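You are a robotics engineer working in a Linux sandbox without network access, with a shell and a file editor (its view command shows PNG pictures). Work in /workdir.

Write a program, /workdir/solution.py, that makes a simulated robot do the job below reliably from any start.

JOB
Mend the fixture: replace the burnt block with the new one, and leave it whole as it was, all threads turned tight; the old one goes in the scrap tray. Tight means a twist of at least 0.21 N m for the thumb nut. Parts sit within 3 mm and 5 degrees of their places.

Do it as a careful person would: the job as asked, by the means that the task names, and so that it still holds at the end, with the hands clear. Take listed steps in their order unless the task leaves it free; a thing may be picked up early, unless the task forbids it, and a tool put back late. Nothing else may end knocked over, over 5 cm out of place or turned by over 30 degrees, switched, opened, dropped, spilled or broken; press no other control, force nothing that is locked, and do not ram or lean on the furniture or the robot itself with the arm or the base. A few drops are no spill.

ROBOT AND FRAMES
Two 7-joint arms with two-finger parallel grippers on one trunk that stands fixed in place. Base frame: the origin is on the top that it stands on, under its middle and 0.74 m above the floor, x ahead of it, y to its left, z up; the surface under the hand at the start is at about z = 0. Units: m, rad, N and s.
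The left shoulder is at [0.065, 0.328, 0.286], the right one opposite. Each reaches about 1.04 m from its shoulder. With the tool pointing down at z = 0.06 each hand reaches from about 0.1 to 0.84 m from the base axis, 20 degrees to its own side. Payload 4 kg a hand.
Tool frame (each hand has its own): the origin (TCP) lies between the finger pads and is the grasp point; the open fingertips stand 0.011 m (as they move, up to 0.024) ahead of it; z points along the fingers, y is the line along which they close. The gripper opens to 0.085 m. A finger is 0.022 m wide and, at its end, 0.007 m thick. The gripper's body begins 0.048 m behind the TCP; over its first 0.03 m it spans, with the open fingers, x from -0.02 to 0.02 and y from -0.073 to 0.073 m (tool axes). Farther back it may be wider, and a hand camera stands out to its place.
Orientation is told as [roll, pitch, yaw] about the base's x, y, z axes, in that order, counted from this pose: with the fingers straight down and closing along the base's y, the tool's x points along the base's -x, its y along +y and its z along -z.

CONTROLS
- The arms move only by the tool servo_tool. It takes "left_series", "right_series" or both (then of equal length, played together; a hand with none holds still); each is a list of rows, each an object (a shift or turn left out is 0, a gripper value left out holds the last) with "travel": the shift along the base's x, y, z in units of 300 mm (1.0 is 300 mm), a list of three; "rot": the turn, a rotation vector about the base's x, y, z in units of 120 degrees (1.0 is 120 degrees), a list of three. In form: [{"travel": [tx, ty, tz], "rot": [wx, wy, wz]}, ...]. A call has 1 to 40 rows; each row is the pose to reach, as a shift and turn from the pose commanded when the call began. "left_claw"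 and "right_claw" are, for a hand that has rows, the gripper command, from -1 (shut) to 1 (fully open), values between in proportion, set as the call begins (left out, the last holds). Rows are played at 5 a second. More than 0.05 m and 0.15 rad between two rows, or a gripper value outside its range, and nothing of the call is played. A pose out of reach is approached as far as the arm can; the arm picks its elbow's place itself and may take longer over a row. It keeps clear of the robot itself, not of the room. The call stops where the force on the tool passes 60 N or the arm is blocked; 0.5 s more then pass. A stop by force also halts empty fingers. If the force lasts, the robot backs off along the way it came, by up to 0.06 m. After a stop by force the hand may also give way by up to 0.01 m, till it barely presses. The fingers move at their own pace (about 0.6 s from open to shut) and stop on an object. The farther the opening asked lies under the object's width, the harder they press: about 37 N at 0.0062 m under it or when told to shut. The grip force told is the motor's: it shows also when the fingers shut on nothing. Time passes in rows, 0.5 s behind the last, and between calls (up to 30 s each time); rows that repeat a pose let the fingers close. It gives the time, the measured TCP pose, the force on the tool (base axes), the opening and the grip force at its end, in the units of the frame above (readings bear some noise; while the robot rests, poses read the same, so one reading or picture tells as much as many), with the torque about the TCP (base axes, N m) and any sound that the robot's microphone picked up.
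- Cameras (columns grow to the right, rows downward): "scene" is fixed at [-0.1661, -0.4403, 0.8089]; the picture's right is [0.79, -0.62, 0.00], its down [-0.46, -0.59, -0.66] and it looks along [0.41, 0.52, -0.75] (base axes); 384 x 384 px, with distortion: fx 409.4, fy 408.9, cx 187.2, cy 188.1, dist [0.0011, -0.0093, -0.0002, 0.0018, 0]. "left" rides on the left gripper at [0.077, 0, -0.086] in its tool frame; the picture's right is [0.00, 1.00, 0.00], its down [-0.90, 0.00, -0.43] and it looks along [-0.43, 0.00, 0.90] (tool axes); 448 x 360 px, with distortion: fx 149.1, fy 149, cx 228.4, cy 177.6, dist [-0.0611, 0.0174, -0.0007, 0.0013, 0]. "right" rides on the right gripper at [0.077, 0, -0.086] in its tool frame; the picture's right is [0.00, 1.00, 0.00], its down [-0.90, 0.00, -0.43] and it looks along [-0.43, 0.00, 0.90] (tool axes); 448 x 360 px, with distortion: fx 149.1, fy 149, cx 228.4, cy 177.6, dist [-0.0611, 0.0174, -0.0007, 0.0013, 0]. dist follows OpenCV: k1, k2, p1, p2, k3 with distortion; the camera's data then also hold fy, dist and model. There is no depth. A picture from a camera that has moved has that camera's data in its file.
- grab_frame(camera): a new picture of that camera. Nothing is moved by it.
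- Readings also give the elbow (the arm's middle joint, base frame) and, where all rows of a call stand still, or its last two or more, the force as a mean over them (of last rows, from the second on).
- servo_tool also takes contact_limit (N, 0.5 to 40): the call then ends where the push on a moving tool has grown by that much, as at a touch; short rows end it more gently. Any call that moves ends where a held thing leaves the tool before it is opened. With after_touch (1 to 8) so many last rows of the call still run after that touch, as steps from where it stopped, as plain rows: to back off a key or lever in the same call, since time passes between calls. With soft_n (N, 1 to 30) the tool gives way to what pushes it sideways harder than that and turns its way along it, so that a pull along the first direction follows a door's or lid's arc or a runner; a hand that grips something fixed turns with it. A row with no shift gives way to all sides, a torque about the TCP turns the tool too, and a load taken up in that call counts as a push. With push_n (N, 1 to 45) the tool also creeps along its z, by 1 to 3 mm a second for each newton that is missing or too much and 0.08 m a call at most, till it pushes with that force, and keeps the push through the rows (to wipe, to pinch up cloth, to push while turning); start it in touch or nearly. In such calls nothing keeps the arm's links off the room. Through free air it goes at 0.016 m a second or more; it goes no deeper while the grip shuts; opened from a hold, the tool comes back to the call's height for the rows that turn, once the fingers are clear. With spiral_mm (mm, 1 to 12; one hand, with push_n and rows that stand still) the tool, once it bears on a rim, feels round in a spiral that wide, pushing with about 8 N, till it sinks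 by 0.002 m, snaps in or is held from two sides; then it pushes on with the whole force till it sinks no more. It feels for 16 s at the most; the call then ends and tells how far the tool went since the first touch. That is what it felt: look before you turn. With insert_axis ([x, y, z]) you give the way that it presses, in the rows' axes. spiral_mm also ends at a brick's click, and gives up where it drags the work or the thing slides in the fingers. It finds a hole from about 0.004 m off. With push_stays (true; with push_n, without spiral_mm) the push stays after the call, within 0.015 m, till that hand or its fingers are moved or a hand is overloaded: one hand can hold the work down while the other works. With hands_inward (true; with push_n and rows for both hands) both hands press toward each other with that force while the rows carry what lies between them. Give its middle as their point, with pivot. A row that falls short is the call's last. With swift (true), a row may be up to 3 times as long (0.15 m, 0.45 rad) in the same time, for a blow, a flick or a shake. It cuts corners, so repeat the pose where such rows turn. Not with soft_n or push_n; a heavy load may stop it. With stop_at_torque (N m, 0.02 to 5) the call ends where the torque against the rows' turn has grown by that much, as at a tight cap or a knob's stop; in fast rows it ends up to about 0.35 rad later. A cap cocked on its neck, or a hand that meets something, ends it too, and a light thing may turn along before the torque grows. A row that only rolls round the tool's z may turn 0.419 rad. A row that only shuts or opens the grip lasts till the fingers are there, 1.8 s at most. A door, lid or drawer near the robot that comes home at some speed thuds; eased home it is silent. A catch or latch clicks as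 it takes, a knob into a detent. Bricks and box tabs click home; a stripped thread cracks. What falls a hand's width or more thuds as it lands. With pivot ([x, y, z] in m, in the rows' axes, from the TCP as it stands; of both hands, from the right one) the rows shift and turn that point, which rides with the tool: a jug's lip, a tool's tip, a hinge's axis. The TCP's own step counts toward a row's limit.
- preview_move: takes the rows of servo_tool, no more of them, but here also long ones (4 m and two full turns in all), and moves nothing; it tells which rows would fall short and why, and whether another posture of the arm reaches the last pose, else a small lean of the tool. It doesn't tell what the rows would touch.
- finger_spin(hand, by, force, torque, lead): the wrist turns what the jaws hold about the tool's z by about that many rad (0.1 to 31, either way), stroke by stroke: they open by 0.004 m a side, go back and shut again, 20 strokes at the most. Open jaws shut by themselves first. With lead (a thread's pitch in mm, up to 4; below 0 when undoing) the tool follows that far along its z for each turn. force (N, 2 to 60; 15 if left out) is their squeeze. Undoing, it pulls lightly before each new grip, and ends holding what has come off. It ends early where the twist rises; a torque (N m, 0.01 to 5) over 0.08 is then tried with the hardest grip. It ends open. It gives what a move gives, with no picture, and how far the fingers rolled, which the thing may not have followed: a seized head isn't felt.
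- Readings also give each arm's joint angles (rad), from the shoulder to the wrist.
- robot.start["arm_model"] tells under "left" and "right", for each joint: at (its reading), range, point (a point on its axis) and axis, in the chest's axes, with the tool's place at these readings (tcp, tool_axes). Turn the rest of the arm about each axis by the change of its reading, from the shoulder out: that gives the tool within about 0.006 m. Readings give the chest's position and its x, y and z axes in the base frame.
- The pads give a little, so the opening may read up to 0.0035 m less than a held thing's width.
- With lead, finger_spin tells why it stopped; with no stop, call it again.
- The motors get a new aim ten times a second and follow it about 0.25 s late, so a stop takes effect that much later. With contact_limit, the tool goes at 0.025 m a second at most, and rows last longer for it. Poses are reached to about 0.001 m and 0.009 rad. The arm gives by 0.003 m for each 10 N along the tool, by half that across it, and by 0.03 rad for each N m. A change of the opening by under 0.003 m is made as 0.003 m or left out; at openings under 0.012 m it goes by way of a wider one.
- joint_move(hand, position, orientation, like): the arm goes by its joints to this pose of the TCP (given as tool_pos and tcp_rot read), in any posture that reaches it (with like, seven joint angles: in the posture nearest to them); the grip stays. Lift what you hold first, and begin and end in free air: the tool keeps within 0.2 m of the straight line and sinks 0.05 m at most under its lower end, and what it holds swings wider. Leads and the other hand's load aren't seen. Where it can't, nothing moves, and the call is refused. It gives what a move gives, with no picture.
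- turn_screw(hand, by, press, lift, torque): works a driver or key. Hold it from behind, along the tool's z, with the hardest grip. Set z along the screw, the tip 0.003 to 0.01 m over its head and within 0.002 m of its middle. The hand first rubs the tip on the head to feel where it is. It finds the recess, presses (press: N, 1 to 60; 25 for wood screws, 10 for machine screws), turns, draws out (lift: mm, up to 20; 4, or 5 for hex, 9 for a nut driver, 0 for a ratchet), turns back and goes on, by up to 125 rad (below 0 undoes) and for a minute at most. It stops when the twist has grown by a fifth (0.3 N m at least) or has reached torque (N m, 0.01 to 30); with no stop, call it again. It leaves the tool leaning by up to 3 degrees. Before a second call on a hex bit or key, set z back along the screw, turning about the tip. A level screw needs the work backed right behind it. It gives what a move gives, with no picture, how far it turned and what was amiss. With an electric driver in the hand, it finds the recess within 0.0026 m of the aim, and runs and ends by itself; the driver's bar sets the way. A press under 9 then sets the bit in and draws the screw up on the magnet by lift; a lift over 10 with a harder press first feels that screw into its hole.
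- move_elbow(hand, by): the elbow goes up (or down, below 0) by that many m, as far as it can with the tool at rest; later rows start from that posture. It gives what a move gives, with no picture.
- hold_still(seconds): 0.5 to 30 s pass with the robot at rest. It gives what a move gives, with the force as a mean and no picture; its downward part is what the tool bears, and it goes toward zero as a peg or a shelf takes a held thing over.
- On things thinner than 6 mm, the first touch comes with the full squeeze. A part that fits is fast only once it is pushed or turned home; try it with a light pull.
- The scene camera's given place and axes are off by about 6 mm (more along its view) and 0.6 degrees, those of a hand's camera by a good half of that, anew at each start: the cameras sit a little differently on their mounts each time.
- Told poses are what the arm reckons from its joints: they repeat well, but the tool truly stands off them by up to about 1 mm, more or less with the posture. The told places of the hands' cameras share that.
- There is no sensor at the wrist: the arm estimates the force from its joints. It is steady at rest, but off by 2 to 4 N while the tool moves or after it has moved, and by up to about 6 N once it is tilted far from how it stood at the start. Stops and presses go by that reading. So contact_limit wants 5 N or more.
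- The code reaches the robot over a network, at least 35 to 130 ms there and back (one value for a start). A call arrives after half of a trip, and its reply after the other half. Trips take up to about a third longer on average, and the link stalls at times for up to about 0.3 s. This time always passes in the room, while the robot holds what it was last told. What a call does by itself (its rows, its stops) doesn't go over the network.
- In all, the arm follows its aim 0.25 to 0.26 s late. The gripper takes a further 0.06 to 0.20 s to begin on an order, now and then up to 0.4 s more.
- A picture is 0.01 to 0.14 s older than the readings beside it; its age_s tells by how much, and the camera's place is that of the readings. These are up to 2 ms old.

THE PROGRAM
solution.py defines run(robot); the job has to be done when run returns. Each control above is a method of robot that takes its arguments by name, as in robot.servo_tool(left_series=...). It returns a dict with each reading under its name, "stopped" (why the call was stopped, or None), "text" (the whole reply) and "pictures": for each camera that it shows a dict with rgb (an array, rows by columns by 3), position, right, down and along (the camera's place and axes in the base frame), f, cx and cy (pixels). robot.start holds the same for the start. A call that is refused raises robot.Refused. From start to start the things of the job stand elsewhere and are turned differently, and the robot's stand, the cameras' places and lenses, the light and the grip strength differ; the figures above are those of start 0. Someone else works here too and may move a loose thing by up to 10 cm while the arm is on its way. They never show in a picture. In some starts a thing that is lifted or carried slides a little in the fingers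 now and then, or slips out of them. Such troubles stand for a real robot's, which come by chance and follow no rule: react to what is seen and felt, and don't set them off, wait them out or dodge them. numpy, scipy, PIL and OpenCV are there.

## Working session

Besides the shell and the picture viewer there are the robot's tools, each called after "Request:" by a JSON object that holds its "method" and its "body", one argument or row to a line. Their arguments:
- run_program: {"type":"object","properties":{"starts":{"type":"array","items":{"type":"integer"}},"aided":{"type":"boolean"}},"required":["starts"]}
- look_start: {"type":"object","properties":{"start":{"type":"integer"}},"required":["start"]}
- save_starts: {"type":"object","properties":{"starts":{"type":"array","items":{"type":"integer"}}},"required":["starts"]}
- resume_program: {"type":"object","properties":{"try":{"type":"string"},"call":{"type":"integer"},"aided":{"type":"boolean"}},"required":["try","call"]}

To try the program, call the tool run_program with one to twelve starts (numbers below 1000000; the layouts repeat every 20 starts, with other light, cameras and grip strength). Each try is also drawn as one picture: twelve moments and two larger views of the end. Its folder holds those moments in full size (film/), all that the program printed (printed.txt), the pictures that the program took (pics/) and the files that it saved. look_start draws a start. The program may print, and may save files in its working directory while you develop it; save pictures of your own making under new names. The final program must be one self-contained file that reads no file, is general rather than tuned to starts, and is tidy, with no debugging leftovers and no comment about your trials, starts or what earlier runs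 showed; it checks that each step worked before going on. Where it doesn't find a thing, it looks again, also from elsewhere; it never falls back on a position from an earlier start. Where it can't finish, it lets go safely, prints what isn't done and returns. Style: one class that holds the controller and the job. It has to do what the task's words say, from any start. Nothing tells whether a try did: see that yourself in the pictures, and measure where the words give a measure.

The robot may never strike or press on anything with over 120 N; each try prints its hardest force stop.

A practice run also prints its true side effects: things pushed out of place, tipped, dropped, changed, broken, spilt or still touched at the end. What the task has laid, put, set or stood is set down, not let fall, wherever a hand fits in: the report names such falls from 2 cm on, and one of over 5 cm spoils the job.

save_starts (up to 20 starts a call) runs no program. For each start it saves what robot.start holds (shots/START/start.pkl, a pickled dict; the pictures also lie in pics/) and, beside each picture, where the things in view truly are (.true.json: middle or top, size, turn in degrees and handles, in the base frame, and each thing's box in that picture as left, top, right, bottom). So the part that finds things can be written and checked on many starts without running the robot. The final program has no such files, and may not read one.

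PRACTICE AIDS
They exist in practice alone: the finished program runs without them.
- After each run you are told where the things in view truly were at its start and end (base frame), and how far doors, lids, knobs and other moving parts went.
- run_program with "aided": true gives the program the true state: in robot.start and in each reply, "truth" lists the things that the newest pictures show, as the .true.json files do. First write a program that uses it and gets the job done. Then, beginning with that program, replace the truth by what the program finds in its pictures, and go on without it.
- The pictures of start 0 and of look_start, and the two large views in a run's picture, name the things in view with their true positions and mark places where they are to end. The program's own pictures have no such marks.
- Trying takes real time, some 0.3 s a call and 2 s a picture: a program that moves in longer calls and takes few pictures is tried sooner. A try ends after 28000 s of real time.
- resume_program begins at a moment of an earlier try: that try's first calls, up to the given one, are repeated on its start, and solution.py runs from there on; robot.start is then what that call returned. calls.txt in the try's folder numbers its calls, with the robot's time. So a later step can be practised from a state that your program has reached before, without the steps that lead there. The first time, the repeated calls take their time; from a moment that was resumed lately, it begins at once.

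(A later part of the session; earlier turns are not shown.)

```bash
cd /workdir; grep -n "SPIN" -B1 -A1 runs/047_start213/out.txt | cut -c1-260; echo; grep -n "SPIN" runs/047_start232/out.txt | cut -c1-260; echo;  awk '$1>560 && $1<580' runs/047_start232/out.txt | cut -c1-200;  awk '$1>755 && $1<772' runs/047_start232/out.txt | cut -c1-200
```

```text
749- 968.0    . 13 to [154.5 120.0 102.5] [0.59 0.00 0.00] err [-0.1 -0.2 0.3] [4 -3 1] F [0 1 -1] gap [42.1] q [0.7 1.0 -1.3 1.7 1.0 1.2 1.5] el 0.51  
750: 968.0    SPIN 4.992 the twist at the wrist rose to the torque asked for [0.1546, 0.1197, 0.1009] 
751-1003.3    . 35 to [154.5 120.0 101.5] [0.59 0.00 0.00] err [-0.1 0.1 0.2] [-3 3 -1] F [-0 1 -1] gap [41.6] q [0.7 1.0 -1.2 1.7 1.0 1.2 1.5] el 0.53  
752:1003.3    SPIN 8.168 the twist at the wrist rose to the torque asked for [0.1547, 0.1198, 0.1008] 
753-1050.4    . 1 to [154.7 119.8 100.8] [-3.54 0.00 -0.00] err [0.0 0.0 -0.1] [0 0 0] F [-1 -1 -1] gap [42.9] q [1.4 0.6 0.0 1.8 0.0 0.8 -1.8] el 0.63  
--
856-1186.8    . 7 to [154.3 240.0 102.5] [-1.73 0.00 0.00] err [1.0 0.1 0.0] [-0 -2 -3] F [0 -0 -2] gap [42.1] q [1.0 1.0 -0.9 1.3 0.8 1.2 -0.5] el 0.51  
857:1186.8    SPIN 4.538 it turns too hard, or the strokes slip, at about 0.43 N m [0.1539, 0.2401, 0.1011] 
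858-1227.3    . 14 to [154.3 240.0 101.5] [-1.73 0.00 0.00] err [-0.2 0.1 -0.2] [4 -3 -4] F [-1 0 -2] gap [42.4] q [1.1 0.9 -0.6 1.3 0.5 1.1 -0.3] el 0.55  
859:1227.3    SPIN 3.718 the twist at the wrist rose to the torque asked for [0.1544, 0.2398, 0.1003] 
860-1274.5    . 13 to [154.3 240.0 101.5] [-1.73 0.00 0.00] err [-0.4 -0.2 -0.4] [-4 -0 -3] F [-0 0 -0] gap [41.6] q [1.2 0.9 -0.5 1.3 0.4 1.1 -0.3] el 0.56  
861:1274.5    SPIN 3.473 the twist at the wrist rose to the torque asked for [0.1543, 0.24, 0.1003] 
862-1312.3    . 1 to [154.3 240.0 100.3] [-2.59 0.00 0.00] err [0.0 0.0 -0.1] [0 0 0] F [0 1 -1] gap [44.7] q [1.3 0.8 -0.2 1.3 0.2 1.0 -1.0] el 0.57  

749: 942.1    SPIN 6.702 the twist at the wrist rose to the torque asked for [0.1041, 0.0706, 0.1011] 
751: 978.3    SPIN 0.209 the twist at the wrist rose to the torque asked for [0.1042, 0.0707, 0.101] 
926:1197.2    SPIN 8.151 the twist at the wrist rose to the torque asked for [0.1032, 0.1914, 0.1003] 
928:1263.9    SPIN 0.035 the twist at the wrist rose to the torque asked for [0.1047, 0.1911, 0.101] 

 560.5    . 9 to [104.5 130.6 145.0] [-1.57 -0.00 0.00] err [0.3 0.2 -0.6] [-3 -1 -2] F [-0 -1 -0] gap [30.0] q [0.8 0.8 -1.1 1.7 0.8 1.2 -0.6] el 0.57  
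 561.7    . 3 to [104.5 130.6 66.7] [-1.57 -0.00 0.00] err [-0.2 0.0 -0.6] [-3 -1 -2] F [-2 -1 1] gap [30.0] q [0.9 0.9 -1.0 1.7 0.9 1.0 -0.7] el 0.54  
 561.7    > sits_true new block
 561.7     LOOK 45
 561.7     fit new block 0.72 at [104.4 132.3 38.3] moved [0.1 1.6 -0.1] no truth
 563.2    . 4 to [104.5 129.4 52.7] [-1.57 -0.00 0.00] err [-0.0 0.7 -0.3] [-3 -1 -2] F [-1 -1 1] gap [30.0] q [0.9 1.0 -1.0 1.8 1.0 1.0 -0.7] el 0.53  
 564.1    . 2 to [104.5 129.4 52.7] [-1.57 -0.00 0.00] err [0.5 -0.5 -0.2] [-3 0 -2] F [-2 -0 0] gap [30.0] q [0.9 1.0 -1.0 1.8 1.0 1.0 -0.7] el 0.53  
 564.1    > sink new block
 565.7     . 5 to [104.5 129.4 41.7] [-1.57 -0.00 0.00] err [0.3 0.6 1.7] [4 5 2] F [-1 1 3] gap [30.0] q [0.9 1.0 -1.0 1.8 1.0 1.0 -0.7] el 0.53  
 571.4     . 26 to [104.5 129.4 41.0] [-1.57 -0.00 0.00] err [0.4 0.7 2.2] [4 2 2] F [-2 1 5] gap [30.0] q [0.9 1.0 -1.0 1.8 1.0 1.0 -0.7] el 0.53  
 572.4     . 2 to [104.5 129.4 41.7] [-1.57 -0.00 0.00] err [0.4 0.7 1.5] [4 2 2] F [-1 1 4] gap [30.0] q [0.9 1.0 -1.0 1.8 1.0 1.0 -0.7] el 0.53  
 572.4    > bed 
 573.5     . 2 to [104.5 129.4 37.7] [-1.57 -0.00 0.00] err [0.4 0.7 5.6] [4 0 2] F [-2 0 2] gap [30.0] q [0.9 1.0 -1.0 1.8 1.0 1.0 -0.7] el 0.53 STOP stopped in row 2 (right hand): the force on the t
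 574.4     . 2 to [104.9 130.1 40.9] [-1.57 -0.00 0.00] err [0.0 0.1 2.3] [0 0 0] F [-2 -1 6] gap [30.0] q [0.9 1.0 -1.0 1.8 1.0 1.0 -0.7] el 0.53  
 574.4    < bed FALSE
 576.0    . 5 to [104.9 130.1 145.0] [-1.57 -0.00 0.00] err [0.2 -0.3 -0.5] [0 -0 2] F [-1 -1 -2] gap [30.0] q [0.8 0.8 -1.1 1.7 0.8 1.2 -0.6] el 0.57  
 576.0    > lay_aside new block
 579.2     . 13 to [369.1 -230.9 145.0] [-2.36 -0.00 0.00] err [-0.1 -0.4 0.2] [1 2 -2] F [-1 -0 -1] gap [30.0] q [-0.6 0.6 -1.2 2.1 0.7 0.9 -0.3] el 0.63  
 579.2     > spot_is_free new block
 579.2      LOOK 46
 579.2     > set_down new block
 755.1    . 13 to [410.0 -410.3 145.0] [-2.36 0.00 0.00] err [-0.1 0.5 0.5] [3 3 -0] F [-1 -2 -2] gap [26.1] q [-1.0 0.6 -1.1 2.0 0.7 1.0 0.3] el 0.63  
 755.1   > mount bridge bar
 759.1    . 17 to [104.5 130.5 145.0] [-1.57 0.00 -0.00] err [0.1 0.7 0.1] [1 -2 2] F [-1 -1 -1] gap [26.1] q [0.9 0.8 -1.0 1.7 0.7 1.1 -0.5] el 0.59  
 760.1    . 2 to [104.5 130.5 131.3] [-1.57 0.00 -0.00] err [-0.4 -0.4 0.7] [-1 -2 1] F [-1 -1 -0] gap [26.1] q [0.9 0.8 -1.0 1.7 0.7 1.1 -0.5] el 0.58  
 760.1    > sits_true bridge bar
 760.1     LOOK 65
 760.1     fit bridge bar 0.77 at [103.8 130.7 98.8] moved [-0.3 0.5 -0.4] no truth
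 761.6    . 4 to [104.5 130.3 117.3] [-1.57 0.00 -0.00] err [-0.1 -0.2 0.5] [-1 -2 1] F [-2 -2 -1] gap [26.1] q [0.9 0.8 -1.0 1.7 0.8 1.1 -0.6] el 0.58  
 762.5    . 2 to [104.5 130.3 117.3] [-1.57 0.00 -0.00] err [-0.0 -0.2 0.2] [-1 -2 1] F [-2 -2 -1] gap [26.1] q [0.9 0.8 -1.0 1.7 0.8 1.1 -0.6] el 0.58  
 762.5    > sink bridge bar
 764.1     . 5 to [104.5 130.3 106.3] [-1.57 0.00 -0.00] err [0.1 0.2 -0.4] [-1 -2 1] F [-1 -1 1] gap [26.1] q [0.9 0.8 -1.0 1.7 0.8 1.0 -0.6] el 0.57  
 764.1    > sink bridge bar
 765.8     . 6 to [104.5 130.3 93.8] [-1.57 0.00 -0.00] err [0.4 0.7 0.3] [-1 -2 1] F [-1 -2 -0] gap [26.1] q [0.9 0.8 -0.9 1.7 0.8 1.0 -0.6] el 0.57  
 765.8    > bed 
 767.0     . 3 to [104.5 130.3 84.8] [-1.57 0.00 -0.00] err [0.1 0.8 5.6] [-1 -2 1] F [-1 -2 1] gap [26.1] q [0.9 0.8 -0.9 1.7 0.8 1.0 -0.6] el 0.57 STOP stopped in row 3 (right hand): the force on th
 768.0     . 2 to [104.6 131.1 88.0] [-1.57 -0.00 0.00] err [0.0 0.1 2.4] [0 0 0] F [-1 -3 5] gap [26.1] q [0.9 0.8 -0.9 1.7 0.8 1.0 -0.6] el 0.57  
 768.0    < bed FALSE
 769.1    . 3 to [104.6 131.1 145.0] [-1.57 -0.00 0.00] err [0.2 -0.3 0.1] [0 0 0] F [-1 -2 -2] gap [26.1] q [0.9 0.8 -1.0 1.7 0.7 1.1 -0.5] el 0.59  
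 769.1    > lay_aside bridge bar
```

Request:
{"method": "run_program", "body": {
  "starts": [240,242,243,244,245,250,251,255,258,253,257,252]
}}

```text
start 240: the program ran to its end; ended at 1041 s after 677 calls; force stops 0; side effects: none; picture: runs/048_start240/film.png
truly, at the start (base frame, m): new block middle [0.192, -0.017, 0.013], turned 38.0 degrees; nest plate middle [0.205, 0.13, 0.033], turned -90.0 degrees; bridge bar middle [0.205, 0.13, 0.065], turned -90.0 degrees; white sleeve middle [0.205, 0.19, 0.051], turned -90.0 degrees; white sleeve middle [0.205, 0.07, 0.051], turned -90.0 degrees; thumb nut middle [0.205, 0.19, 0.083], turned -90.0 degrees; thumb nut middle [0.205, 0.07, 0.083], turned -90.0 degrees; scrap tray top [0.145, -0.2, 0.004], turned -93.0 degrees; fixture leaflet middle [0.5, 0.174, 0.133], turned -84.0 degrees
truly, at the end (base frame, m): new block middle [0.205, 0.13, 0.025], turned 90.0 degrees; nest plate middle [0.204, 0.131, 0.033], turned -90.0 degrees; bridge bar middle [0.205, 0.13, 0.065], turned -90.0 degrees; white sleeve middle [0.205, 0.07, 0.051], turned -98.0 degrees; thumb nut middle [0.205, 0.19, 0.083], turned 23.0 degrees; thumb nut middle [0.205, 0.07, 0.083], turned 14.0 degrees; burnt block middle [0.144, -0.2, 0.017], turned -114.0 degrees; scrap tray top [0.145, -0.2, 0.004], turned -93.0 degrees; scrap tray middle [0.145, -0.2, 0.014], turned -93.0 degrees

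start 242: the program ran to its end; ended at 951 s after 631 calls; force stops 0; side effects: none; picture: runs/048_start242/film.png
truly, at the start (base frame, m): new block middle [0.071, 0.093, 0.013], turned 64.0 degrees; nest plate middle [0.205, 0.13, 0.033], turned -90.0 degrees; bridge bar middle [0.205, 0.13, 0.065], turned -90.0 degrees; white sleeve middle [0.205, 0.19, 0.051], turned -90.0 degrees; white sleeve middle [0.205, 0.07, 0.051], turned -90.0 degrees; thumb nut middle [0.205, 0.19, 0.083], turned -90.0 degrees; thumb nut middle [0.205, 0.07, 0.083], turned -90.0 degrees; scrap tray top [0.137, -0.08, 0.004], turned -98.0 degrees; fixture leaflet middle [0.471, 0.171, 0.133], turned -78.0 degrees; scrap tray middle [0.137, -0.08, 0.014], turned -98.0 degrees
truly, at the end (base frame, m): new block middle [0.205, 0.13, 0.025], turned 90.0 degrees; nest plate middle [0.205, 0.13, 0.033], turned -90.0 degrees; bridge bar middle [0.205, 0.13, 0.065], turned -90.0 degrees; thumb nut middle [0.205, 0.19, 0.083], turned 27.0 degrees; thumb nut middle [0.205, 0.07, 0.083], turned 25.0 degrees; burnt block middle [0.137, -0.079, 0.017], turned -106.0 degrees; scrap tray top [0.137, -0.08, 0.004], turned -98.0 degrees; scrap tray middle [0.137, -0.08, 0.014], turned -98.0 degrees

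start 243: the program ran to its end; ended at 1101 s after 719 calls; force stops 0; side effects: none; picture: runs/048_start243/film.png
truly, at the start (base frame, m): new block middle [0.056, 0.165, 0.013], turned 140.0 degrees; nest plate middle [0.205, 0.13, 0.033], turned -90.0 degrees; bridge bar middle [0.205, 0.13, 0.065], turned -90.0 degrees; white sleeve middle [0.205, 0.19, 0.051], turned -90.0 degrees; white sleeve middle [0.205, 0.07, 0.051], turned -90.0 degrees; thumb nut middle [0.205, 0.19, 0.083], turned -90.0 degrees; thumb nut middle [0.205, 0.07, 0.083], turned -90.0 degrees; scrap tray top [0.154, -0.057, 0.004], turned -25.0 degrees; fixture leaflet middle [0.473, 0.202, 0.133], turned -75.0 degrees; scrap tray middle [0.154, -0.057, 0.014], turned -25.0 degrees
truly, at the end (base frame, m): new block middle [0.205, 0.13, 0.025], turned -90.0 degrees; nest plate middle [0.205, 0.13, 0.033], turned -90.0 degrees; bridge bar middle [0.205, 0.13, 0.065], turned -90.0 degrees; white sleeve middle [0.205, 0.19, 0.051], turned -89.0 degrees; white sleeve middle [0.205, 0.071, 0.051], turned -104.0 degrees; thumb nut middle [0.205, 0.19, 0.083], turned 53.0 degrees; thumb nut middle [0.205, 0.07, 0.083], turned 25.0 degrees; burnt block middle [0.154, -0.056, 0.017], turned -108.0 degrees; scrap tray top [0.154, -0.057, 0.004], turned -25.0 degrees; scrap tray middle [0.154, -0.057, 0.014], turned -25.0 degrees

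start 244: the program ran to its end; ended at 965 s after 637 calls; force stops 0; side effects: none; picture: runs/048_start244/film.png
truly, at the start (base frame, m): new block middle [0.213, -0.049, 0.013], turned 167.0 degrees; nest plate middle [0.205, 0.13, 0.033], turned -90.0 degrees; bridge bar middle [0.205, 0.13, 0.065], turned -90.0 degrees; white sleeve middle [0.205, 0.19, 0.051], turned -90.0 degrees; white sleeve middle [0.205, 0.07, 0.051], turned -90.0 degrees; thumb nut middle [0.205, 0.19, 0.083], turned -90.0 degrees; thumb nut middle [0.205, 0.07, 0.083], turned -90.0 degrees; scrap tray top [0.145, -0.2, 0.004], turned -93.0 degrees; fixture leaflet middle [0.503, 0.203, 0.133], turned -93.0 degrees; scrap tray middle [0.145, -0.2, 0.014], turned -93.0 degrees
truly, at the end (base frame, m): new block middle [0.205, 0.13, 0.025], turned -90.0 degrees; nest plate middle [0.205, 0.13, 0.033], turned -89.0 degrees; bridge bar middle [0.206, 0.129, 0.065], turned -90.0 degrees; white sleeve middle [0.206, 0.19, 0.051], turned -71.0 degrees; white sleeve middle [0.205, 0.071, 0.051], turned -88.0 degrees; thumb nut middle [0.205, 0.19, 0.083], turned 84.0 degrees; thumb nut middle [0.205, 0.07, 0.083], turned 1.0 degrees; burnt block middle [0.146, -0.2, 0.017], turned -113.0 degrees; scrap tray top [0.145, -0.2, 0.004], turned -93.0 degrees; scrap tray middle [0.145, -0.2, 0.014], turned -93.0 degrees

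start 245: the program ran to its end; ended at 1067 s after 652 calls; force stops 0; side effects: none; picture: runs/048_start245/film.png
truly, at the start (base frame, m): new block middle [0.236, 0.169, 0.013], turned 52.0 degrees; nest plate middle [0.155, 0.13, 0.033], turned -90.0 degrees; bridge bar middle [0.155, 0.13, 0.065], turned -90.0 degrees; white sleeve middle [0.155, 0.19, 0.051], turned -90.0 degrees; white sleeve middle [0.155, 0.07, 0.051], turned -90.0 degrees; thumb nut middle [0.155, 0.19, 0.083], turned -90.0 degrees; thumb nut middle [0.155, 0.07, 0.083], turned -90.0 degrees; burnt block middle [0.155, 0.13, 0.025], turned -90.0 degrees; scrap tray top [0.189, -0.132, 0.004], turned -176.0 degrees; fixture leaflet middle [0.423, 0.082, 0.133], turned -81.0 degrees; scrap tray middle [0.189, -0.132, 0.014], turned -176.0 degrees
truly, at the end (base frame, m): new block middle [0.155, 0.13, 0.025], turned 90.0 degrees; nest plate middle [0.155, 0.131, 0.033], turned -90.0 degrees; bridge bar middle [0.155, 0.13, 0.065], turned -90.0 degrees; white sleeve middle [0.155, 0.07, 0.051], turned -99.0 degrees; thumb nut middle [0.155, 0.19, 0.083], turned 6.0 degrees; thumb nut middle [0.155, 0.07, 0.083], turned 21.0 degrees; burnt block middle [0.191, -0.131, 0.017], turned -111.0 degrees; scrap tray top [0.189, -0.132, 0.004], turned -176.0 degrees; scrap tray middle [0.189, -0.132, 0.014], turned -176.0 degrees; fixture leaflet middle [0.423, 0.082, 0.133], turned -81.0 degrees

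start 250: the program ran to its end; ended at 1134 s after 710 calls; force stops 0; side effects: none; picture: runs/048_start250/film.png
truly, at the start (base frame, m): new block middle [0.08, 0.118, 0.013], turned 18.0 degrees; nest plate middle [0.205, 0.23, 0.033], turned -90.0 degrees; bridge bar middle [0.205, 0.23, 0.065], turned -90.0 degrees; white sleeve middle [0.205, 0.29, 0.051], turned -90.0 degrees; white sleeve middle [0.205, 0.17, 0.051], turned -90.0 degrees; thumb nut middle [0.205, 0.29, 0.083], turned -90.0 degrees; thumb nut middle [0.205, 0.17, 0.083], turned -90.0 degrees; burnt block middle [0.205, 0.23, 0.025], turned -90.0 degrees; scrap tray top [0.232, -0.053, 0.004], turned 173.0 degrees; fixture leaflet middle [0.489, 0.291, 0.133], turned -91.0 degrees; scrap tray middle [0.232, -0.053, 0.014], turned 173.0 degrees
truly, at the end (base frame, m): new block middle [0.205, 0.23, 0.025], turned 90.0 degrees; nest plate middle [0.205, 0.23, 0.033], turned -90.0 degrees; bridge bar middle [0.206, 0.231, 0.065], turned -90.0 degrees; white sleeve middle [0.205, 0.291, 0.051], turned -91.0 degrees; white sleeve middle [0.205, 0.17, 0.051], turned -74.0 degrees; thumb nut middle [0.205, 0.29, 0.083], turned 7.0 degrees; thumb nut middle [0.205, 0.17, 0.083], turned 169.0 degrees; burnt block middle [0.232, -0.05, 0.017], turned -121.0 degrees; scrap tray top [0.232, -0.053, 0.004], turned 173.0 degrees; scrap tray middle [0.232, -0.053, 0.014], turned 173.0 degrees

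start 251: the program ran to its end; ended at 1012 s after 658 calls; force stops 0; side effects: none; picture: runs/048_start251/film.png
truly, at the start (base frame, m): nest plate middle [0.155, 0.13, 0.033], turned -90.0 degrees; bridge bar middle [0.155, 0.13, 0.065], turned -90.0 degrees; white sleeve middle [0.155, 0.07, 0.051], turned -90.0 degrees; thumb nut middle [0.155, 0.19, 0.083], turned -90.0 degrees; thumb nut middle [0.155, 0.07, 0.083], turned -90.0 degrees; scrap tray top [0.217, -0.137, 0.004], turned 116.0 degrees; fixture leaflet middle [0.455, 0.124, 0.133], turned -93.0 degrees
truly, at the end (base frame, m): new block middle [0.155, 0.13, 0.025], turned -90.0 degrees; nest plate middle [0.155, 0.13, 0.033], turned -90.0 degrees; bridge bar middle [0.155, 0.13, 0.065], turned -90.0 degrees; white sleeve middle [0.155, 0.071, 0.051], turned -82.0 degrees; thumb nut middle [0.155, 0.19, 0.083], turned 27.0 degrees; thumb nut middle [0.155, 0.07, 0.083], turned 24.0 degrees; burnt block middle [0.217, -0.136, 0.017], turned -128.0 degrees; scrap tray top [0.217, -0.137, 0.004], turned 116.0 degrees; scrap tray middle [0.217, -0.137, 0.014], turned 116.0 degrees; fixture leaflet middle [0.455, 0.124, 0.133], turned -93.0 degrees

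start 255: the program ran to its end; ended at 982 s after 649 calls; force stops 0; side effects: none; picture: runs/048_start255/film.png
truly, at the start (base frame, m): new block middle [0.305, 0.113, 0.013], turned 67.0 degrees; nest plate middle [0.205, 0.08, 0.033], turned -90.0 degrees; bridge bar middle [0.205, 0.08, 0.065], turned -90.0 degrees; thumb nut middle [0.205, 0.14, 0.083], turned -90.0 degrees; thumb nut middle [0.205, 0.02, 0.083], turned -90.0 degrees; scrap tray top [0.243, -0.159, 0.004], turned -26.0 degrees; fixture leaflet middle [0.474, 0.168, 0.133], turned -82.0 degrees; scrap tray middle [0.243, -0.159, 0.014], turned -26.0 degrees
truly, at the end (base frame, m): new block middle [0.205, 0.08, 0.025], turned 90.0 degrees; nest plate middle [0.205, 0.08, 0.033], turned -90.0 degrees; bridge bar middle [0.205, 0.08, 0.065], turned -90.0 degrees; thumb nut middle [0.205, 0.14, 0.083], turned 34.0 degrees; thumb nut middle [0.205, 0.02, 0.083], turned 95.0 degrees; burnt block middle [0.243, -0.159, 0.017], turned -128.0 degrees; scrap tray top [0.243, -0.159, 0.004], turned -26.0 degrees; scrap tray middle [0.243, -0.159, 0.014], turned -26.0 degrees

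start 258: the program ran to its end; ended at 1044 s after 663 calls; force stops 0; side effects: none; picture: runs/048_start258/film.png
truly, at the start (base frame, m): new block middle [0.239, 0.074, 0.013], turned -136.0 degrees; nest plate middle [0.205, 0.23, 0.033], turned -90.0 degrees; bridge bar middle [0.205, 0.23, 0.065], turned -90.0 degrees; white sleeve middle [0.205, 0.29, 0.051], turned -90.0 degrees; white sleeve middle [0.205, 0.17, 0.051], turned -90.0 degrees; thumb nut middle [0.205, 0.29, 0.083], turned -90.0 degrees; thumb nut middle [0.205, 0.17, 0.083], turned -90.0 degrees; burnt block middle [0.205, 0.23, 0.025], turned -90.0 degrees; scrap tray top [0.145, -0.1, 0.004], turned -93.0 degrees; fixture leaflet middle [0.441, 0.221, 0.133], turned -86.0 degrees; scrap tray middle [0.145, -0.1, 0.014], turned -93.0 degrees
truly, at the end (base frame, m): new block middle [0.205, 0.23, 0.025], turned -90.0 degrees; nest plate middle [0.205, 0.231, 0.033], turned -90.0 degrees; bridge bar middle [0.206, 0.231, 0.065], turned -90.0 degrees; white sleeve middle [0.205, 0.291, 0.051], turned -82.0 degrees; white sleeve middle [0.205, 0.171, 0.051], turned -72.0 degrees; thumb nut middle [0.205, 0.29, 0.083], turned 83.0 degrees; thumb nut middle [0.205, 0.17, 0.083], turned 21.0 degrees; burnt block middle [0.146, -0.083, 0.017], turned -108.0 degrees; scrap tray top [0.145, -0.1, 0.004], turned -93.0 degrees; scrap tray middle [0.145, -0.1, 0.014], turned -93.0 degrees

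start 253: the program ran to its end; ended at 1028 s after 683 calls; force stops 0; side effects: none; picture: runs/048_start253/film.png
truly, at the start (base frame, m): new block middle [0.201, 0.025, 0.013], turned 158.0 degrees; nest plate middle [0.155, 0.18, 0.033], turned -90.0 degrees; bridge bar middle [0.155, 0.18, 0.065], turned -90.0 degrees; white sleeve middle [0.155, 0.24, 0.051], turned -90.0 degrees; white sleeve middle [0.155, 0.12, 0.051], turned -90.0 degrees; thumb nut middle [0.155, 0.24, 0.083], turned -90.0 degrees; thumb nut middle [0.155, 0.12, 0.083], turned -90.0 degrees; scrap tray top [0.095, -0.15, 0.004], turned -93.0 degrees; fixture leaflet middle [0.438, 0.185, 0.133], turned -86.0 degrees; scrap tray middle [0.095, -0.15, 0.014], turned -93.0 degrees
truly, at the end (base frame, m): new block middle [0.155, 0.18, 0.025], turned 90.0 degrees; nest plate middle [0.155, 0.18, 0.033], turned -90.0 degrees; bridge bar middle [0.156, 0.18, 0.065], turned -90.0 degrees; white sleeve middle [0.155, 0.12, 0.051], turned -77.0 degrees; thumb nut middle [0.155, 0.24, 0.083], turned -17.0 degrees; thumb nut middle [0.155, 0.12, 0.083], turned 10.0 degrees; burnt block middle [0.095, -0.13, 0.017], turned -103.0 degrees; scrap tray top [0.095, -0.15, 0.004], turned -93.0 degrees; scrap tray middle [0.095, -0.15, 0.014], turned -93.0 degrees

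start 257: the program ran to its end; ended at 1039 s after 667 calls; force stops 0; side effects: none; picture: runs/048_start257/film.png
truly, at the start (base frame, m): new block middle [0.282, -0.093, 0.013], turned 81.0 degrees; nest plate middle [0.195, -0.23, 0.033], turned 90.0 degrees; bridge bar middle [0.195, -0.23, 0.065], turned 90.0 degrees; white sleeve middle [0.195, -0.29, 0.051], turned 90.0 degrees; white sleeve middle [0.195, -0.17, 0.051], turned 90.0 degrees; thumb nut middle [0.195, -0.29, 0.083], turned 90.0 degrees; thumb nut middle [0.195, -0.17, 0.083], turned 90.0 degrees; scrap tray top [0.255, 0.1, 0.004], turned 87.0 degrees
truly, at the end (base frame, m): nest plate middle [0.196, -0.231, 0.033], turned 90.0 degrees; bridge bar middle [0.196, -0.231, 0.065], turned 90.0 degrees; white sleeve middle [0.195, -0.29, 0.051], turned 70.0 degrees; white sleeve middle [0.196, -0.17, 0.051], turned 91.0 degrees; thumb nut middle [0.195, -0.29, 0.083], turned 123.0 degrees; thumb nut middle [0.195, -0.17, 0.083], turned -147.0 degrees; burnt block middle [0.256, 0.1, 0.017], turned 121.0 degrees; scrap tray top [0.255, 0.1, 0.004], turned 87.0 degrees; scrap tray middle [0.255, 0.1, 0.014], turned 87.0 degrees

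start 252: the program ran to its end; ended at 1188 s after 749 calls; force stops 0; side effects: none; picture: runs/048_start252/film.png
truly, at the start (base frame, m): new block middle [0.141, -0.022, 0.013], turned -131.0 degrees; nest plate middle [0.105, 0.13, 0.033], turned -90.0 degrees; bridge bar middle [0.105, 0.13, 0.065], turned -90.0 degrees; white sleeve middle [0.105, 0.19, 0.051], turned -90.0 degrees; white sleeve middle [0.105, 0.07, 0.051], turned -90.0 degrees; thumb nut middle [0.105, 0.19, 0.083], turned -90.0 degrees; thumb nut middle [0.105, 0.07, 0.083], turned -90.0 degrees; fixture leaflet middle [0.338, 0.143, 0.133], turned -86.0 degrees
truly, at the end (base frame, m): new block middle [0.105, 0.13, 0.025], turned -90.0 degrees; nest plate middle [0.105, 0.13, 0.033], turned -90.0 degrees; bridge bar middle [0.105, 0.13, 0.065], turned -90.0 degrees; white sleeve middle [0.105, 0.069, 0.051], turned -110.0 degrees; thumb nut middle [0.105, 0.19, 0.083], turned -106.0 degrees; thumb nut middle [0.105, 0.07, 0.083], turned 42.0 degrees; burnt block middle [0.046, -0.176, 0.017], turned -117.0 degrees; scrap tray top [0.045, -0.2, 0.004], turned -93.0 degrees; scrap tray middle [0.045, -0.2, 0.014], turned -93.0 degrees
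```

```bash
cd /workdir; python dev/sum.py 048; cp src/mend.py dev/mend_047.py
```

```text
== 048_start240  | 1041.2  END real 1531
   44.2 FIXTURE [204.9 130.2] 89.93 cam [0.8 -0.2 -3.4] [-0.09 -0.24 0.29] no truth
   mounts block:0 plate:0 plate:0 sleeve:0 sleeve:1 bar:0 nut:0 nut:0 | spins 4.992T 0.663T 4.992T 0.384T | picks 16 overviews 3
   odd: 479.7 pick; 487.9 new block 0.70 place [191.8 -17.4 12.5] at [191.8 -17.2 12.5] up [-0.00 0.00 1.00] no truth; 545.9 sits_true
== 048_start242  | 950.9  END real 1350
   43.9 FIXTURE [204.8 129.7] 89.93 cam [-0.7 -0.6 7.7] [-0.55 0.00 0.08] no truth
   mounts block:0 plate:0 sleeve:0 sleeve:0 bar:0 nut:0 nut:0 | spins 4.992T 0.314T 4.974T 0.384T | picks 14 overviews 3
== 048_start243  | 1101.0  END real 1621
   44.1 FIXTURE [205.2 129.6] 89.97 cam [-0.0 0.0 -2.5] [0.25 -0.01 -0.06] no truth
   mounts block:0 plate:0 plate:0 plate:0 sleeve:0 sleeve:2 bar:0 nut:0 nut:0 | spins 4.974T 0.349T 4.992T 0.96T | picks 19 overviews 3
   odd: 524.6 bed; 563.0 nest plate 0.88 place [387.5 -232.5 20.0] at [333.9 -234.2 3.8] up [-0.00 0.00 1.00] no truth; 563.0 grasp; 563.0 pick; 573.6 nest plate 0.85 place [334.1 -233.8 3.8] at [334.2 -234.0 4.0] up [-0.00 0.00 1.00] no truth; 573.6 grasp; 573.6 pick; 615.0 nest plate 0.87 place [333.7 -232.7 3.9] at [333.7 -232.6 4.0] up [-0.00 -0.00 1.00] no truth
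== 048_start244  | 965.3  END real 1423
   44.0 FIXTURE [205.2 129.9] 89.92 cam [3.2 0.5 -5.8] [0.33 0.00 0.05] no truth
   mounts block:0 plate:0 sleeve:0 sleeve:0 bar:1 nut:0 nut:0 | spins 4.992T 0.017T 5.62T 0.192T | picks 14 overviews 3
== 048_start245  | 1066.7  END real 1505
   46.5 FIXTURE [154.7 129.7] 90.06 cam [0.5 -0.6 2.5] [-0.12 0.17 0.05] no truth
   mounts block:0 plate:0 sleeve:0 sleeve:0 bar:0 nut:0 nut:0 | spins 4.992T 0.646T 5.428T 0.035T | picks 15 overviews 3
== 048_start250  | 1133.7  END real 1688
   44.4 FIXTURE [205.1 229.4] 89.95 cam [0.6 -1.8 -1.2] [-0.32 -0.08 -0.14] no truth
   mounts block:0 plate:0 sleeve:1 sleeve:1 bar:1 nut:0 nut:0 | spins 5.62T 0.192T 5.463T 4.381T | picks 17 overviews 3
   odd: 345.1 thumb nut 0.64 place [142.5 40.0 20.0] at [140.7 40.0 15.1] up [0.86 -0.51 -0.00] no truth; 356.4 grasp; 356.4 pick; 363.8 thumb nut 0.61 place [141.0 39.9 15.1] at [140.9 39.8 15.1] up [0.87 -0.50 -0.00] no truth; 384.3 pick; 393.0 thumb nut 0.79 place [142.5 62.5 20.0] at [141.2 65.1 7.6] up [0.00 0.00 1.00] no truth
== 048_start251  | 1011.7  END real 1455
   44.5 FIXTURE [154.9 130.0] 89.93 cam [-2.1 2.1 5.2] [-0.47 -0.11 -0.06] no truth
   mounts block:0 plate:0 sleeve:0 sleeve:2 bar:0 nut:0 nut:0 | spins 4.992T 0.367T 4.992T 0.367T | picks 15 overviews 3
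== 048_start252  | 1188.4  END real 1691
   44.2 FIXTURE [104.9 129.6] 89.94 cam [-0.7 1.7 -0.1] [-0.18 0.27 -0.05] no truth
   mounts block:0 plate:0 sleeve:0 sleeve:1 bar:0 nut:0 nut:0 | spins 6.004T 0.175T 8.378T 0.017T | picks 15 overviews 3
   odd: 717.4 grasp; 717.4 pick; 730.9 bridge bar 0.78 place [430.0 -487.5 20.0] at [456.5 -459.2 11.0] up [0.00 0.00 1.00] no truth
== 048_start253  | 1027.9  END real 1496
   44.0 FIXTURE [155.1 180.1] 89.8 cam [-2.2 -1.1 2.1] [0.01 -0.38 0.44] no truth
   mounts block:0 plate:0 sleeve:0 sleeve:0 bar:0 nut:0 nut:0 | spins 4.992T 0.017T 5.672T 0.367T | picks 14 overviews 3
== 048_start255  | 982.0  END real 1356
   43.9 FIXTURE [205.0 79.8] 90.07 cam [-6.5 -0.4 -3.6] [0.09 -0.30 -0.20] no truth
   mounts block:0 plate:0 sleeve:1 sleeve:0 bar:0 nut:0 nut:0 | spins 4.992T 0.663T 5.62T 0.192T | picks 15 overviews 3
   odd: 491.2 grasp; 491.2 pick; 500.3 nest plate 0.76 place [375.0 -360.0 20.0] at [420.4 -356.2 4.2] up [-0.00 -0.00 1.00] no truth
== 048_start257  | 1038.9  END real 1497
   44.2 FIXTURE [195.6 -229.9] 89.98 cam [0.2 -4.4 4.3] [-0.03 -0.45 0.13] no truth
   mounts block:0 plate:1 sleeve:1 sleeve:2 bar:1 nut:0 nut:0 | spins 5.236T 0.017T 4.992T 0.96T | picks 14 overviews 3
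== 048_start258  | 1044.1  END real 1564
   44.4 FIXTURE [205.9 230.7] 89.92 cam [-2.6 -0.1 -3.5] [0.13 -0.64 -0.17] no truth
   mounts block:0 plate:1 sleeve:1 sleeve:1 bar:1 nut:0 nut:0 | spins 4.992T 0.541T 5.48T 0.017T | picks 14 overviews 3
```

```bash
cd /workdir; awk '$1>505 && $1<660' runs/048_start243/out.txt | grep -v LOOK | sed 's/  */ /g; s/ q \[.*el [0-9.]*//' | cut -c1-150 | head -120
```

```text
 505.3 . 1 to [340.2 -270.2 20.8] [-3.14 0.00 0.00] err [-0.5 -0.3 -0.3] [1 -0 4] F [0 2 -0] gap [55.9] 
 511.0 . 14 to [340.2 -270.2 145.0] [-3.14 0.00 0.00] err [-0.2 0.1 0.3] [2 -0 4] F [-0 1 -1] gap [55.9] 
 511.0 > mount nest plate
 514.2 . 13 to [205.2 129.1 145.0] [-1.57 0.00 -0.00] err [-0.8 0.1 -1.0] [-4 2 -4] F [-1 1 0] gap [55.9] 
 515.2 . 2 to [205.2 129.1 131.1] [-1.57 0.00 -0.00] err [-0.4 0.1 0.1] [-4 2 -4] F [-1 2 -0] gap [55.9] 
 515.2 > sits_true nest plate
 515.2 fit nest plate 0.67 at [205.0 130.0 108.8] moved [0.1 0.3 -1.8] no truth
 516.6 . 4 to [205.2 129.0 117.1] [-1.57 0.00 -0.00] err [-0.1 0.1 -0.0] [-4 2 -4] F [-0 1 1] gap [55.9] 
 517.6 . 2 to [205.2 129.0 117.1] [-1.57 0.00 -0.00] err [-0.4 -0.3 0.1] [4 -0 3] F [0 1 1] gap [55.9] 
 517.6 > sink nest plate
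 519.1 . 5 to [205.2 129.0 106.1] [-1.57 0.00 -0.00] err [-0.3 -0.5 0.1] [4 -2 3] F [-1 0 0] gap [55.9] 
 519.1 > sink nest plate
 520.9 . 6 to [205.2 129.0 93.6] [-1.57 0.00 -0.00] err [-0.5 -0.4 -0.1] [4 -0 3] F [-1 2 0] gap [55.9] 
 520.9 > bed 
 523.6 . 11 to [205.2 129.0 46.6] [-1.57 0.00 -0.00] err [-0.3 -0.3 5.4] [4 -0 3] F [-0 0 2] gap [55.9] STOP stopped in row 11 (right hand): the force
 524.6 . 2 to [204.9 128.7 49.6] [-1.57 -0.00 0.00] err [0.1 0.2 2.4] [0 0 -1] F [-0 -1 6] gap [55.9] 
 524.6 < bed FALSE
 526.1 . 5 to [204.9 128.7 145.0] [-1.57 -0.00 0.00] err [-0.2 0.1 0.2] [0 0 0] F [0 1 -1] gap [55.9] 
 526.1 > lay_aside nest plate
 529.4 . 13 to [339.4 -270.0 145.0] [-3.14 -0.00 -0.00] err [-0.5 -0.0 -0.4] [0 -8 -2] F [0 1 -0] gap [55.9] 
 529.4 > spot_is_free nest plate
 529.4 > set_down nest plate
 530.6 . 3 to [339.4 -270.0 70.6] [-3.14 -0.00 -0.00] err [-0.1 0.3 -0.2] [2 -2 2] F [1 2 1] gap [55.9] 
 533.0 . 8 to [339.4 -270.0 30.6] [-3.14 -0.00 -0.00] err [0.1 0.1 -0.0] [0 -2 2] F [-1 1 -1] gap [55.9] 
 534.5 . 6 to [339.4 -270.0 17.6] [-3.14 -0.00 -0.00] err [0.1 -0.3 6.2] [2 0 0] F [-1 1 2] gap [55.9] STOP stopped in row 5 (right hand): the force o
 535.5 . 2 to [339.5 -270.3 21.4] [-3.14 0.00 -0.00] err [0.1 0.3 2.4] [0 0 0] F [-2 2 7] gap [55.9] 
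 536.7 . 1 to [339.5 -270.3 23.3] [-3.14 0.00 -0.00] err [0.0 0.2 -0.6] [0 0 0] F [-0 2 1] gap [70.4] 
 538.4 . 6 to [339.5 -270.3 145.0] [-3.14 0.00 -0.00] err [-0.1 -0.1 0.2] [0 0 0] F [-1 1 1] gap [70.4] 
 538.4 > find nest plate
 538.4 fit nest plate 0.94 at [339.6 -270.3 -0.1] moved [-0.4 -0.3 -0.1] no truth
 538.4 fit nest plate 0.91 at [339.8 -270.3 9.9] moved [-0.2 -0.3 -0.1] no truth
 538.4 > pick nest plate
 538.4 > grasp nest plate
 539.6 . 2 to [339.6 -270.3 145.0] [-3.14 -0.00 -0.00] err [-0.1 0.1 0.1] [1 0 0] F [-1 1 1] gap [70.4] 
 544.1 . 11 to [339.6 -270.3 50.9] [-3.14 -0.00 -0.00] err [-0.2 0.1 0.0] [1 0 0] F [-0 1 1] gap [70.4] 
 544.1 fit nest plate 0.85 at [340.1 -270.3 -0.1] moved [0.6 -0.1 -0.1] no truth
 544.1 fit nest plate 0.74 at [340.4 -270.3 9.6] moved [0.8 -0.0 -0.3] no truth
 545.2 . 2 to [340.1 -270.3 50.9] [-3.14 -0.00 -0.00] err [-0.0 -0.3 0.0] [1 0 0] F [-0 1 0] gap [70.4] 
 547.2 . 6 to [340.1 -270.3 20.9] [-3.14 -0.00 -0.00] err [0.2 0.3 -0.7] [1 0 2] F [0 1 0] gap [70.0] 
 548.6 . 1 to [340.1 -270.3 20.9] [-3.14 -0.00 -0.00] err [0.1 0.3 0.3] [1 -2 -0] F [-0 0 1] gap [55.9] 
 554.3 . 14 to [340.1 -270.3 145.0] [-3.14 -0.00 -0.00] err [0.1 0.5 0.1] [1 -2 -0] F [-0 2 0] gap [55.9] 
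 554.3 > mount nest plate
 555.4 . 13 to [205.2 129.7 145.0] [-1.57 0.00 -0.00] err [104.6 -307.7 -0.3] [-1214 -3 -5] F [-1 1 2] gap [48.5] STOP stopped in row 3 (right hand): 
 555.4 > find nest plate
 555.4 fit nest plate 0.17 at [314.5 -182.8 22.0] moved [4.7 -4.7 -0.0] no truth
 555.4 fit nest plate 0.16 at [314.0 -182.3 32.0] moved [4.2 -4.2 0.0] no truth
 555.4 > search nest plate
 555.4 > examine nest plate
 557.5 . 6 to [387.5 -232.5 145.0] [-3.05 0.00 0.00] err [-0.2 -0.4 -0.3] [-4 3 3] F [-1 2 1] gap [48.5] 
 559.9 . 5 to [387.5 -232.5 145.0] [-1.45 0.00 0.00] err [-0.6 0.2 0.0] [2 3 2] F [-0 0 2] gap [48.5] 
 563.0 . 9 to [387.5 -232.5 145.0] [-4.65 0.00 0.00] err [0.4 -0.0 0.3] [-4 5 -2] F [1 1 -0] gap [48.5] 
 563.0 DETECT nest plate 0.88 place [387.5 -232.5 20.0] at [333.9 -234.2 3.8] up [-0.00 0.00 1.00] no truth
 563.0 > pick nest plate
 563.0 > grasp nest plate
 563.0 < grasp FALSE
 563.0 < pick FALSE
 563.0 > find nest plate
 568.4 . 5 to [333.9 -234.2 145.0] [-4.60 0.00 0.00] err [-0.6 -0.3 0.3] [1 2 0] F [-1 1 1] gap [48.5] 
 568.4 fit nest plate 0.93 at [334.1 -233.8 -0.2] moved [0.3 0.3 -0.1] no truth
 568.4 fit nest plate 0.77 at [334.2 -234.3 9.7] moved [0.3 -0.1 -0.1] no truth
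 568.4 > examine nest plate
 570.4 . 5 to [334.1 -233.8 145.0] [-4.63 0.00 0.00] err [0.5 -0.5 -0.3] [-2 2 1] F [1 2 1] gap [48.5] 
 573.6 . 9 to [334.1 -233.8 145.0] [-1.43 0.00 0.00] err [1.0 -0.2 0.2] [1 2 -3] F [-1 2 1] gap [48.5] 
 573.6 DETECT nest plate 0.85 place [334.1 -233.8 3.8] at [334.2 -234.0 4.0] up [-0.00 0.00 1.00] no truth
 573.6 > pick nest plate
 573.6 > grasp nest plate
 573.6 < grasp FALSE
 573.6 < pick FALSE
 573.6 > make_room nest plate
 573.6 > pick bridge bar
 573.6 > grasp bridge bar
 581.5 . 17 to [309.5 -190.4 145.0] [-3.14 0.00 0.00] err [0.5 -0.3 0.6] [-0 -2 4] F [-1 0 0] gap [40.5] 
 585.4 . 10 to [309.5 -190.4 64.4] [-3.14 0.00 0.00] err [0.2 -0.5 -0.1] [2 -2 3] F [0 0 1] gap [40.5] 
 585.4 fit bridge bar 0.99 at [310.3 -190.0 -0.0] moved [0.8 0.4 0.0] no truth
 586.5 . 2 to [310.3 -190.0 64.4] [-3.14 0.00 0.00] err [-0.5 0.0 -0.0] [2 -2 3] F [0 0 1] gap [40.5] 
 588.5 . 7 to [310.3 -190.0 32.4] [-3.14 0.00 0.00] err [-0.2 -0.2 -0.0] [2 -2 3] F [1 1 1] gap [40.5] 
 590.2 . 1 to [310.3 -190.0 32.4] [-3.14 0.00 0.00] err [-0.1 -0.8 1.5] [2 -3 1] F [-0 -1 5] gap [26.0] 
 595.5 . 13 to [310.3 -190.0 145.0] [-3.14 0.00 0.00] err [-0.0 -0.1 0.5] [1 2 -2] F [1 1 -1] gap [26.0] 
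 595.5 > lay_aside bridge bar
 597.1 . 5 to [349.9 -310.0 145.0] [-3.14 0.00 0.00] err [-0.1 -0.6 -0.3] [-1 -2 5] F [1 2 -1] gap [26.0] 
 597.1 > spot_is_free bridge bar
 597.1 > set_down bridge bar
 598.4 . 3 to [349.9 -310.0 83.9] [-3.14 0.00 0.00] err [-0.7 -0.3 0.2] [-1 -2 3] F [-0 1 -1] gap [26.0] 
 600.7 . 8 to [349.9 -310.0 43.9] [-3.14 0.00 0.00] err [-0.1 -0.3 0.1] [-1 -2 5] F [0 1 -1] gap [26.0] 
 602.4 . 6 to [349.9 -310.0 30.9] [-3.14 0.00 0.00] err [0.2 -0.2 3.0] [-1 -2 3] F [-1 0 -0] gap [26.0] STOP stopped in row 6 (right hand): the force 
 603.4 . 2 to [350.1 -310.2 31.5] [-3.14 -0.00 0.00] err [0.0 0.1 2.3] [0 -3 0] F [-1 0 6] gap [26.0] 
 604.6 . 1 to [350.1 -310.2 33.3] [-3.14 -0.00 0.00] err [-0.3 -0.1 -0.7] [0 -3 0] F [-0 0 0] gap [40.5] 
 606.2 . 5 to [350.1 -310.2 145.0] [-3.14 -0.00 0.00] err [0.2 0.2 -0.5] [0 -3 -1] F [-0 2 2] gap [40.5] 
 606.2 > find nest plate
 608.1 . 5 to [334.2 -234.0 145.0] [-2.87 0.00 0.00] err [0.2 0.0 0.3] [2 -2 1] F [-0 0 1] gap [40.5] 
 608.1 fit nest plate 0.94 at [333.7 -232.7 -0.1] moved [-0.4 1.4 -0.1] no truth
 608.1 fit nest plate 0.90 at [333.9 -232.4 9.8] moved [-0.3 1.6 -0.1] no truth
 608.1 > examine nest plate
 611.7 . 13 to [333.7 -232.7 145.0] [-1.26 0.00 0.00] err [0.3 0.1 -0.4] [1 -1 -0] F [0 2 1] gap [40.5] 
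 615.0 . 9 to [333.7 -232.7 145.0] [-4.46 0.00 0.00] err [-0.2 0.4 -0.3] [-4 5 1] F [1 2 -0] gap [40.5] 
 615.0 DETECT nest plate 0.87 place [333.7 -232.7 3.9] at [333.7 -232.6 4.0] up [-0.00 -0.00 1.00] no truth
 615.0 > pick nest plate
 615.0 > grasp nest plate
 622.1 . 13 to [333.7 -232.6 145.0] [-3.14 0.00 0.00] err [0.1 -0.0 -0.1] [1 1 5] F [0 1 1] gap [70.4] 
 626.4 . 11 to [333.7 -232.6 53.9] [-3.14 0.00 0.00] err [-0.1 -0.3 0.1] [-0 -0 7] F [-0 -0 2] gap [70.4] 
 626.4 fit nest plate 0.87 at [333.7 -232.2 -0.1] moved [0.0 0.4 -0.0] no truth
 626.4 fit nest plate 0.77 at [333.9 -232.1 9.6] moved [0.2 0.5 -0.3] no truth
 627.5 . 2 to [333.7 -232.2 53.9] [-3.14 0.00 0.00] err [0.3 0.3 0.1] [2 -0 5] F [0 0 2] gap [70.4] 
 629.5 . 6 to [333.7 -232.2 23.9] [-3.14 0.00 0.00] err [-0.2 -0.0 -0.2] [-0 -0 5] F [1 1 0] gap [70.4] 
 631.1 . 1 to [333.7 -232.2 23.9] [-3.14 0.00 0.00] err [-0.4 -0.1 -0.2] [-0 -0 5] F [2 2 -0] gap [55.9] 
 636.7 . 14 to [333.7 -232.2 145.0] [-3.14 0.00 0.00] err [0.3 -0.1 0.2] [-0 -0 5] F [-1 2 1] gap [55.9] 
 636.7 > mount nest plate
 639.9 . 13 to [205.2 129.2 145.0] [-1.57 -0.00 0.00] err [0.1 -0.2 -0.3] [-5 1 -4] F [1 0 1] gap [55.9] 
 640.9 . 2 to [205.2 129.2 134.2] [-1.57 -0.00 0.00] err [-0.1 -0.3 -0.7] [4 0 -3] F [0 1 0] gap [55.9] 
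 640.9 > sits_true nest plate
 640.9 fit nest plate 0.75 at [205.0 129.4 109.5] moved [-0.2 0.2 -0.3] no truth
 642.3 . 4 to [205.2 129.1 120.2] [-1.57 -0.00 0.00] err [-0.2 -0.4 -0.1] [2 -2 -3] F [0 -0 -1] gap [55.9] 
 643.2 . 2 to [205.2 129.1 120.2] [-1.57 -0.00 0.00] err [0.2 0.6 -0.3] [-7 2 5] F [0 1 -0] gap [55.9] 
 643.2 > sink nest plate
 644.8 . 5 to [205.2 129.1 109.2] [-1.57 -0.00 0.00] err [-0.0 0.4 0.1] [-7 2 5] F [-1 2 0] gap [55.9] 
 644.8 > sink nest plate
 646.5 . 6 to [205.2 129.1 96.7] [-1.57 -0.00 0.00] err [-0.1 0.4 -0.6] [-7 2 5] F [0 3 0] gap [55.9] 
 646.5 > bed 
 649.3 . 11 to [205.2 129.1 49.7] [-1.57 -0.00 0.00] err [0.3 0.1 2.0] [-7 -2 3] F [-1 0 7] gap [55.9] 
 650.5 . 1 to [205.2 129.1 51.2] [-1.57 -0.00 0.00] err [0.6 0.5 -0.5] [-7 -2 3] F [-0 1 0] gap [70.4] 
```

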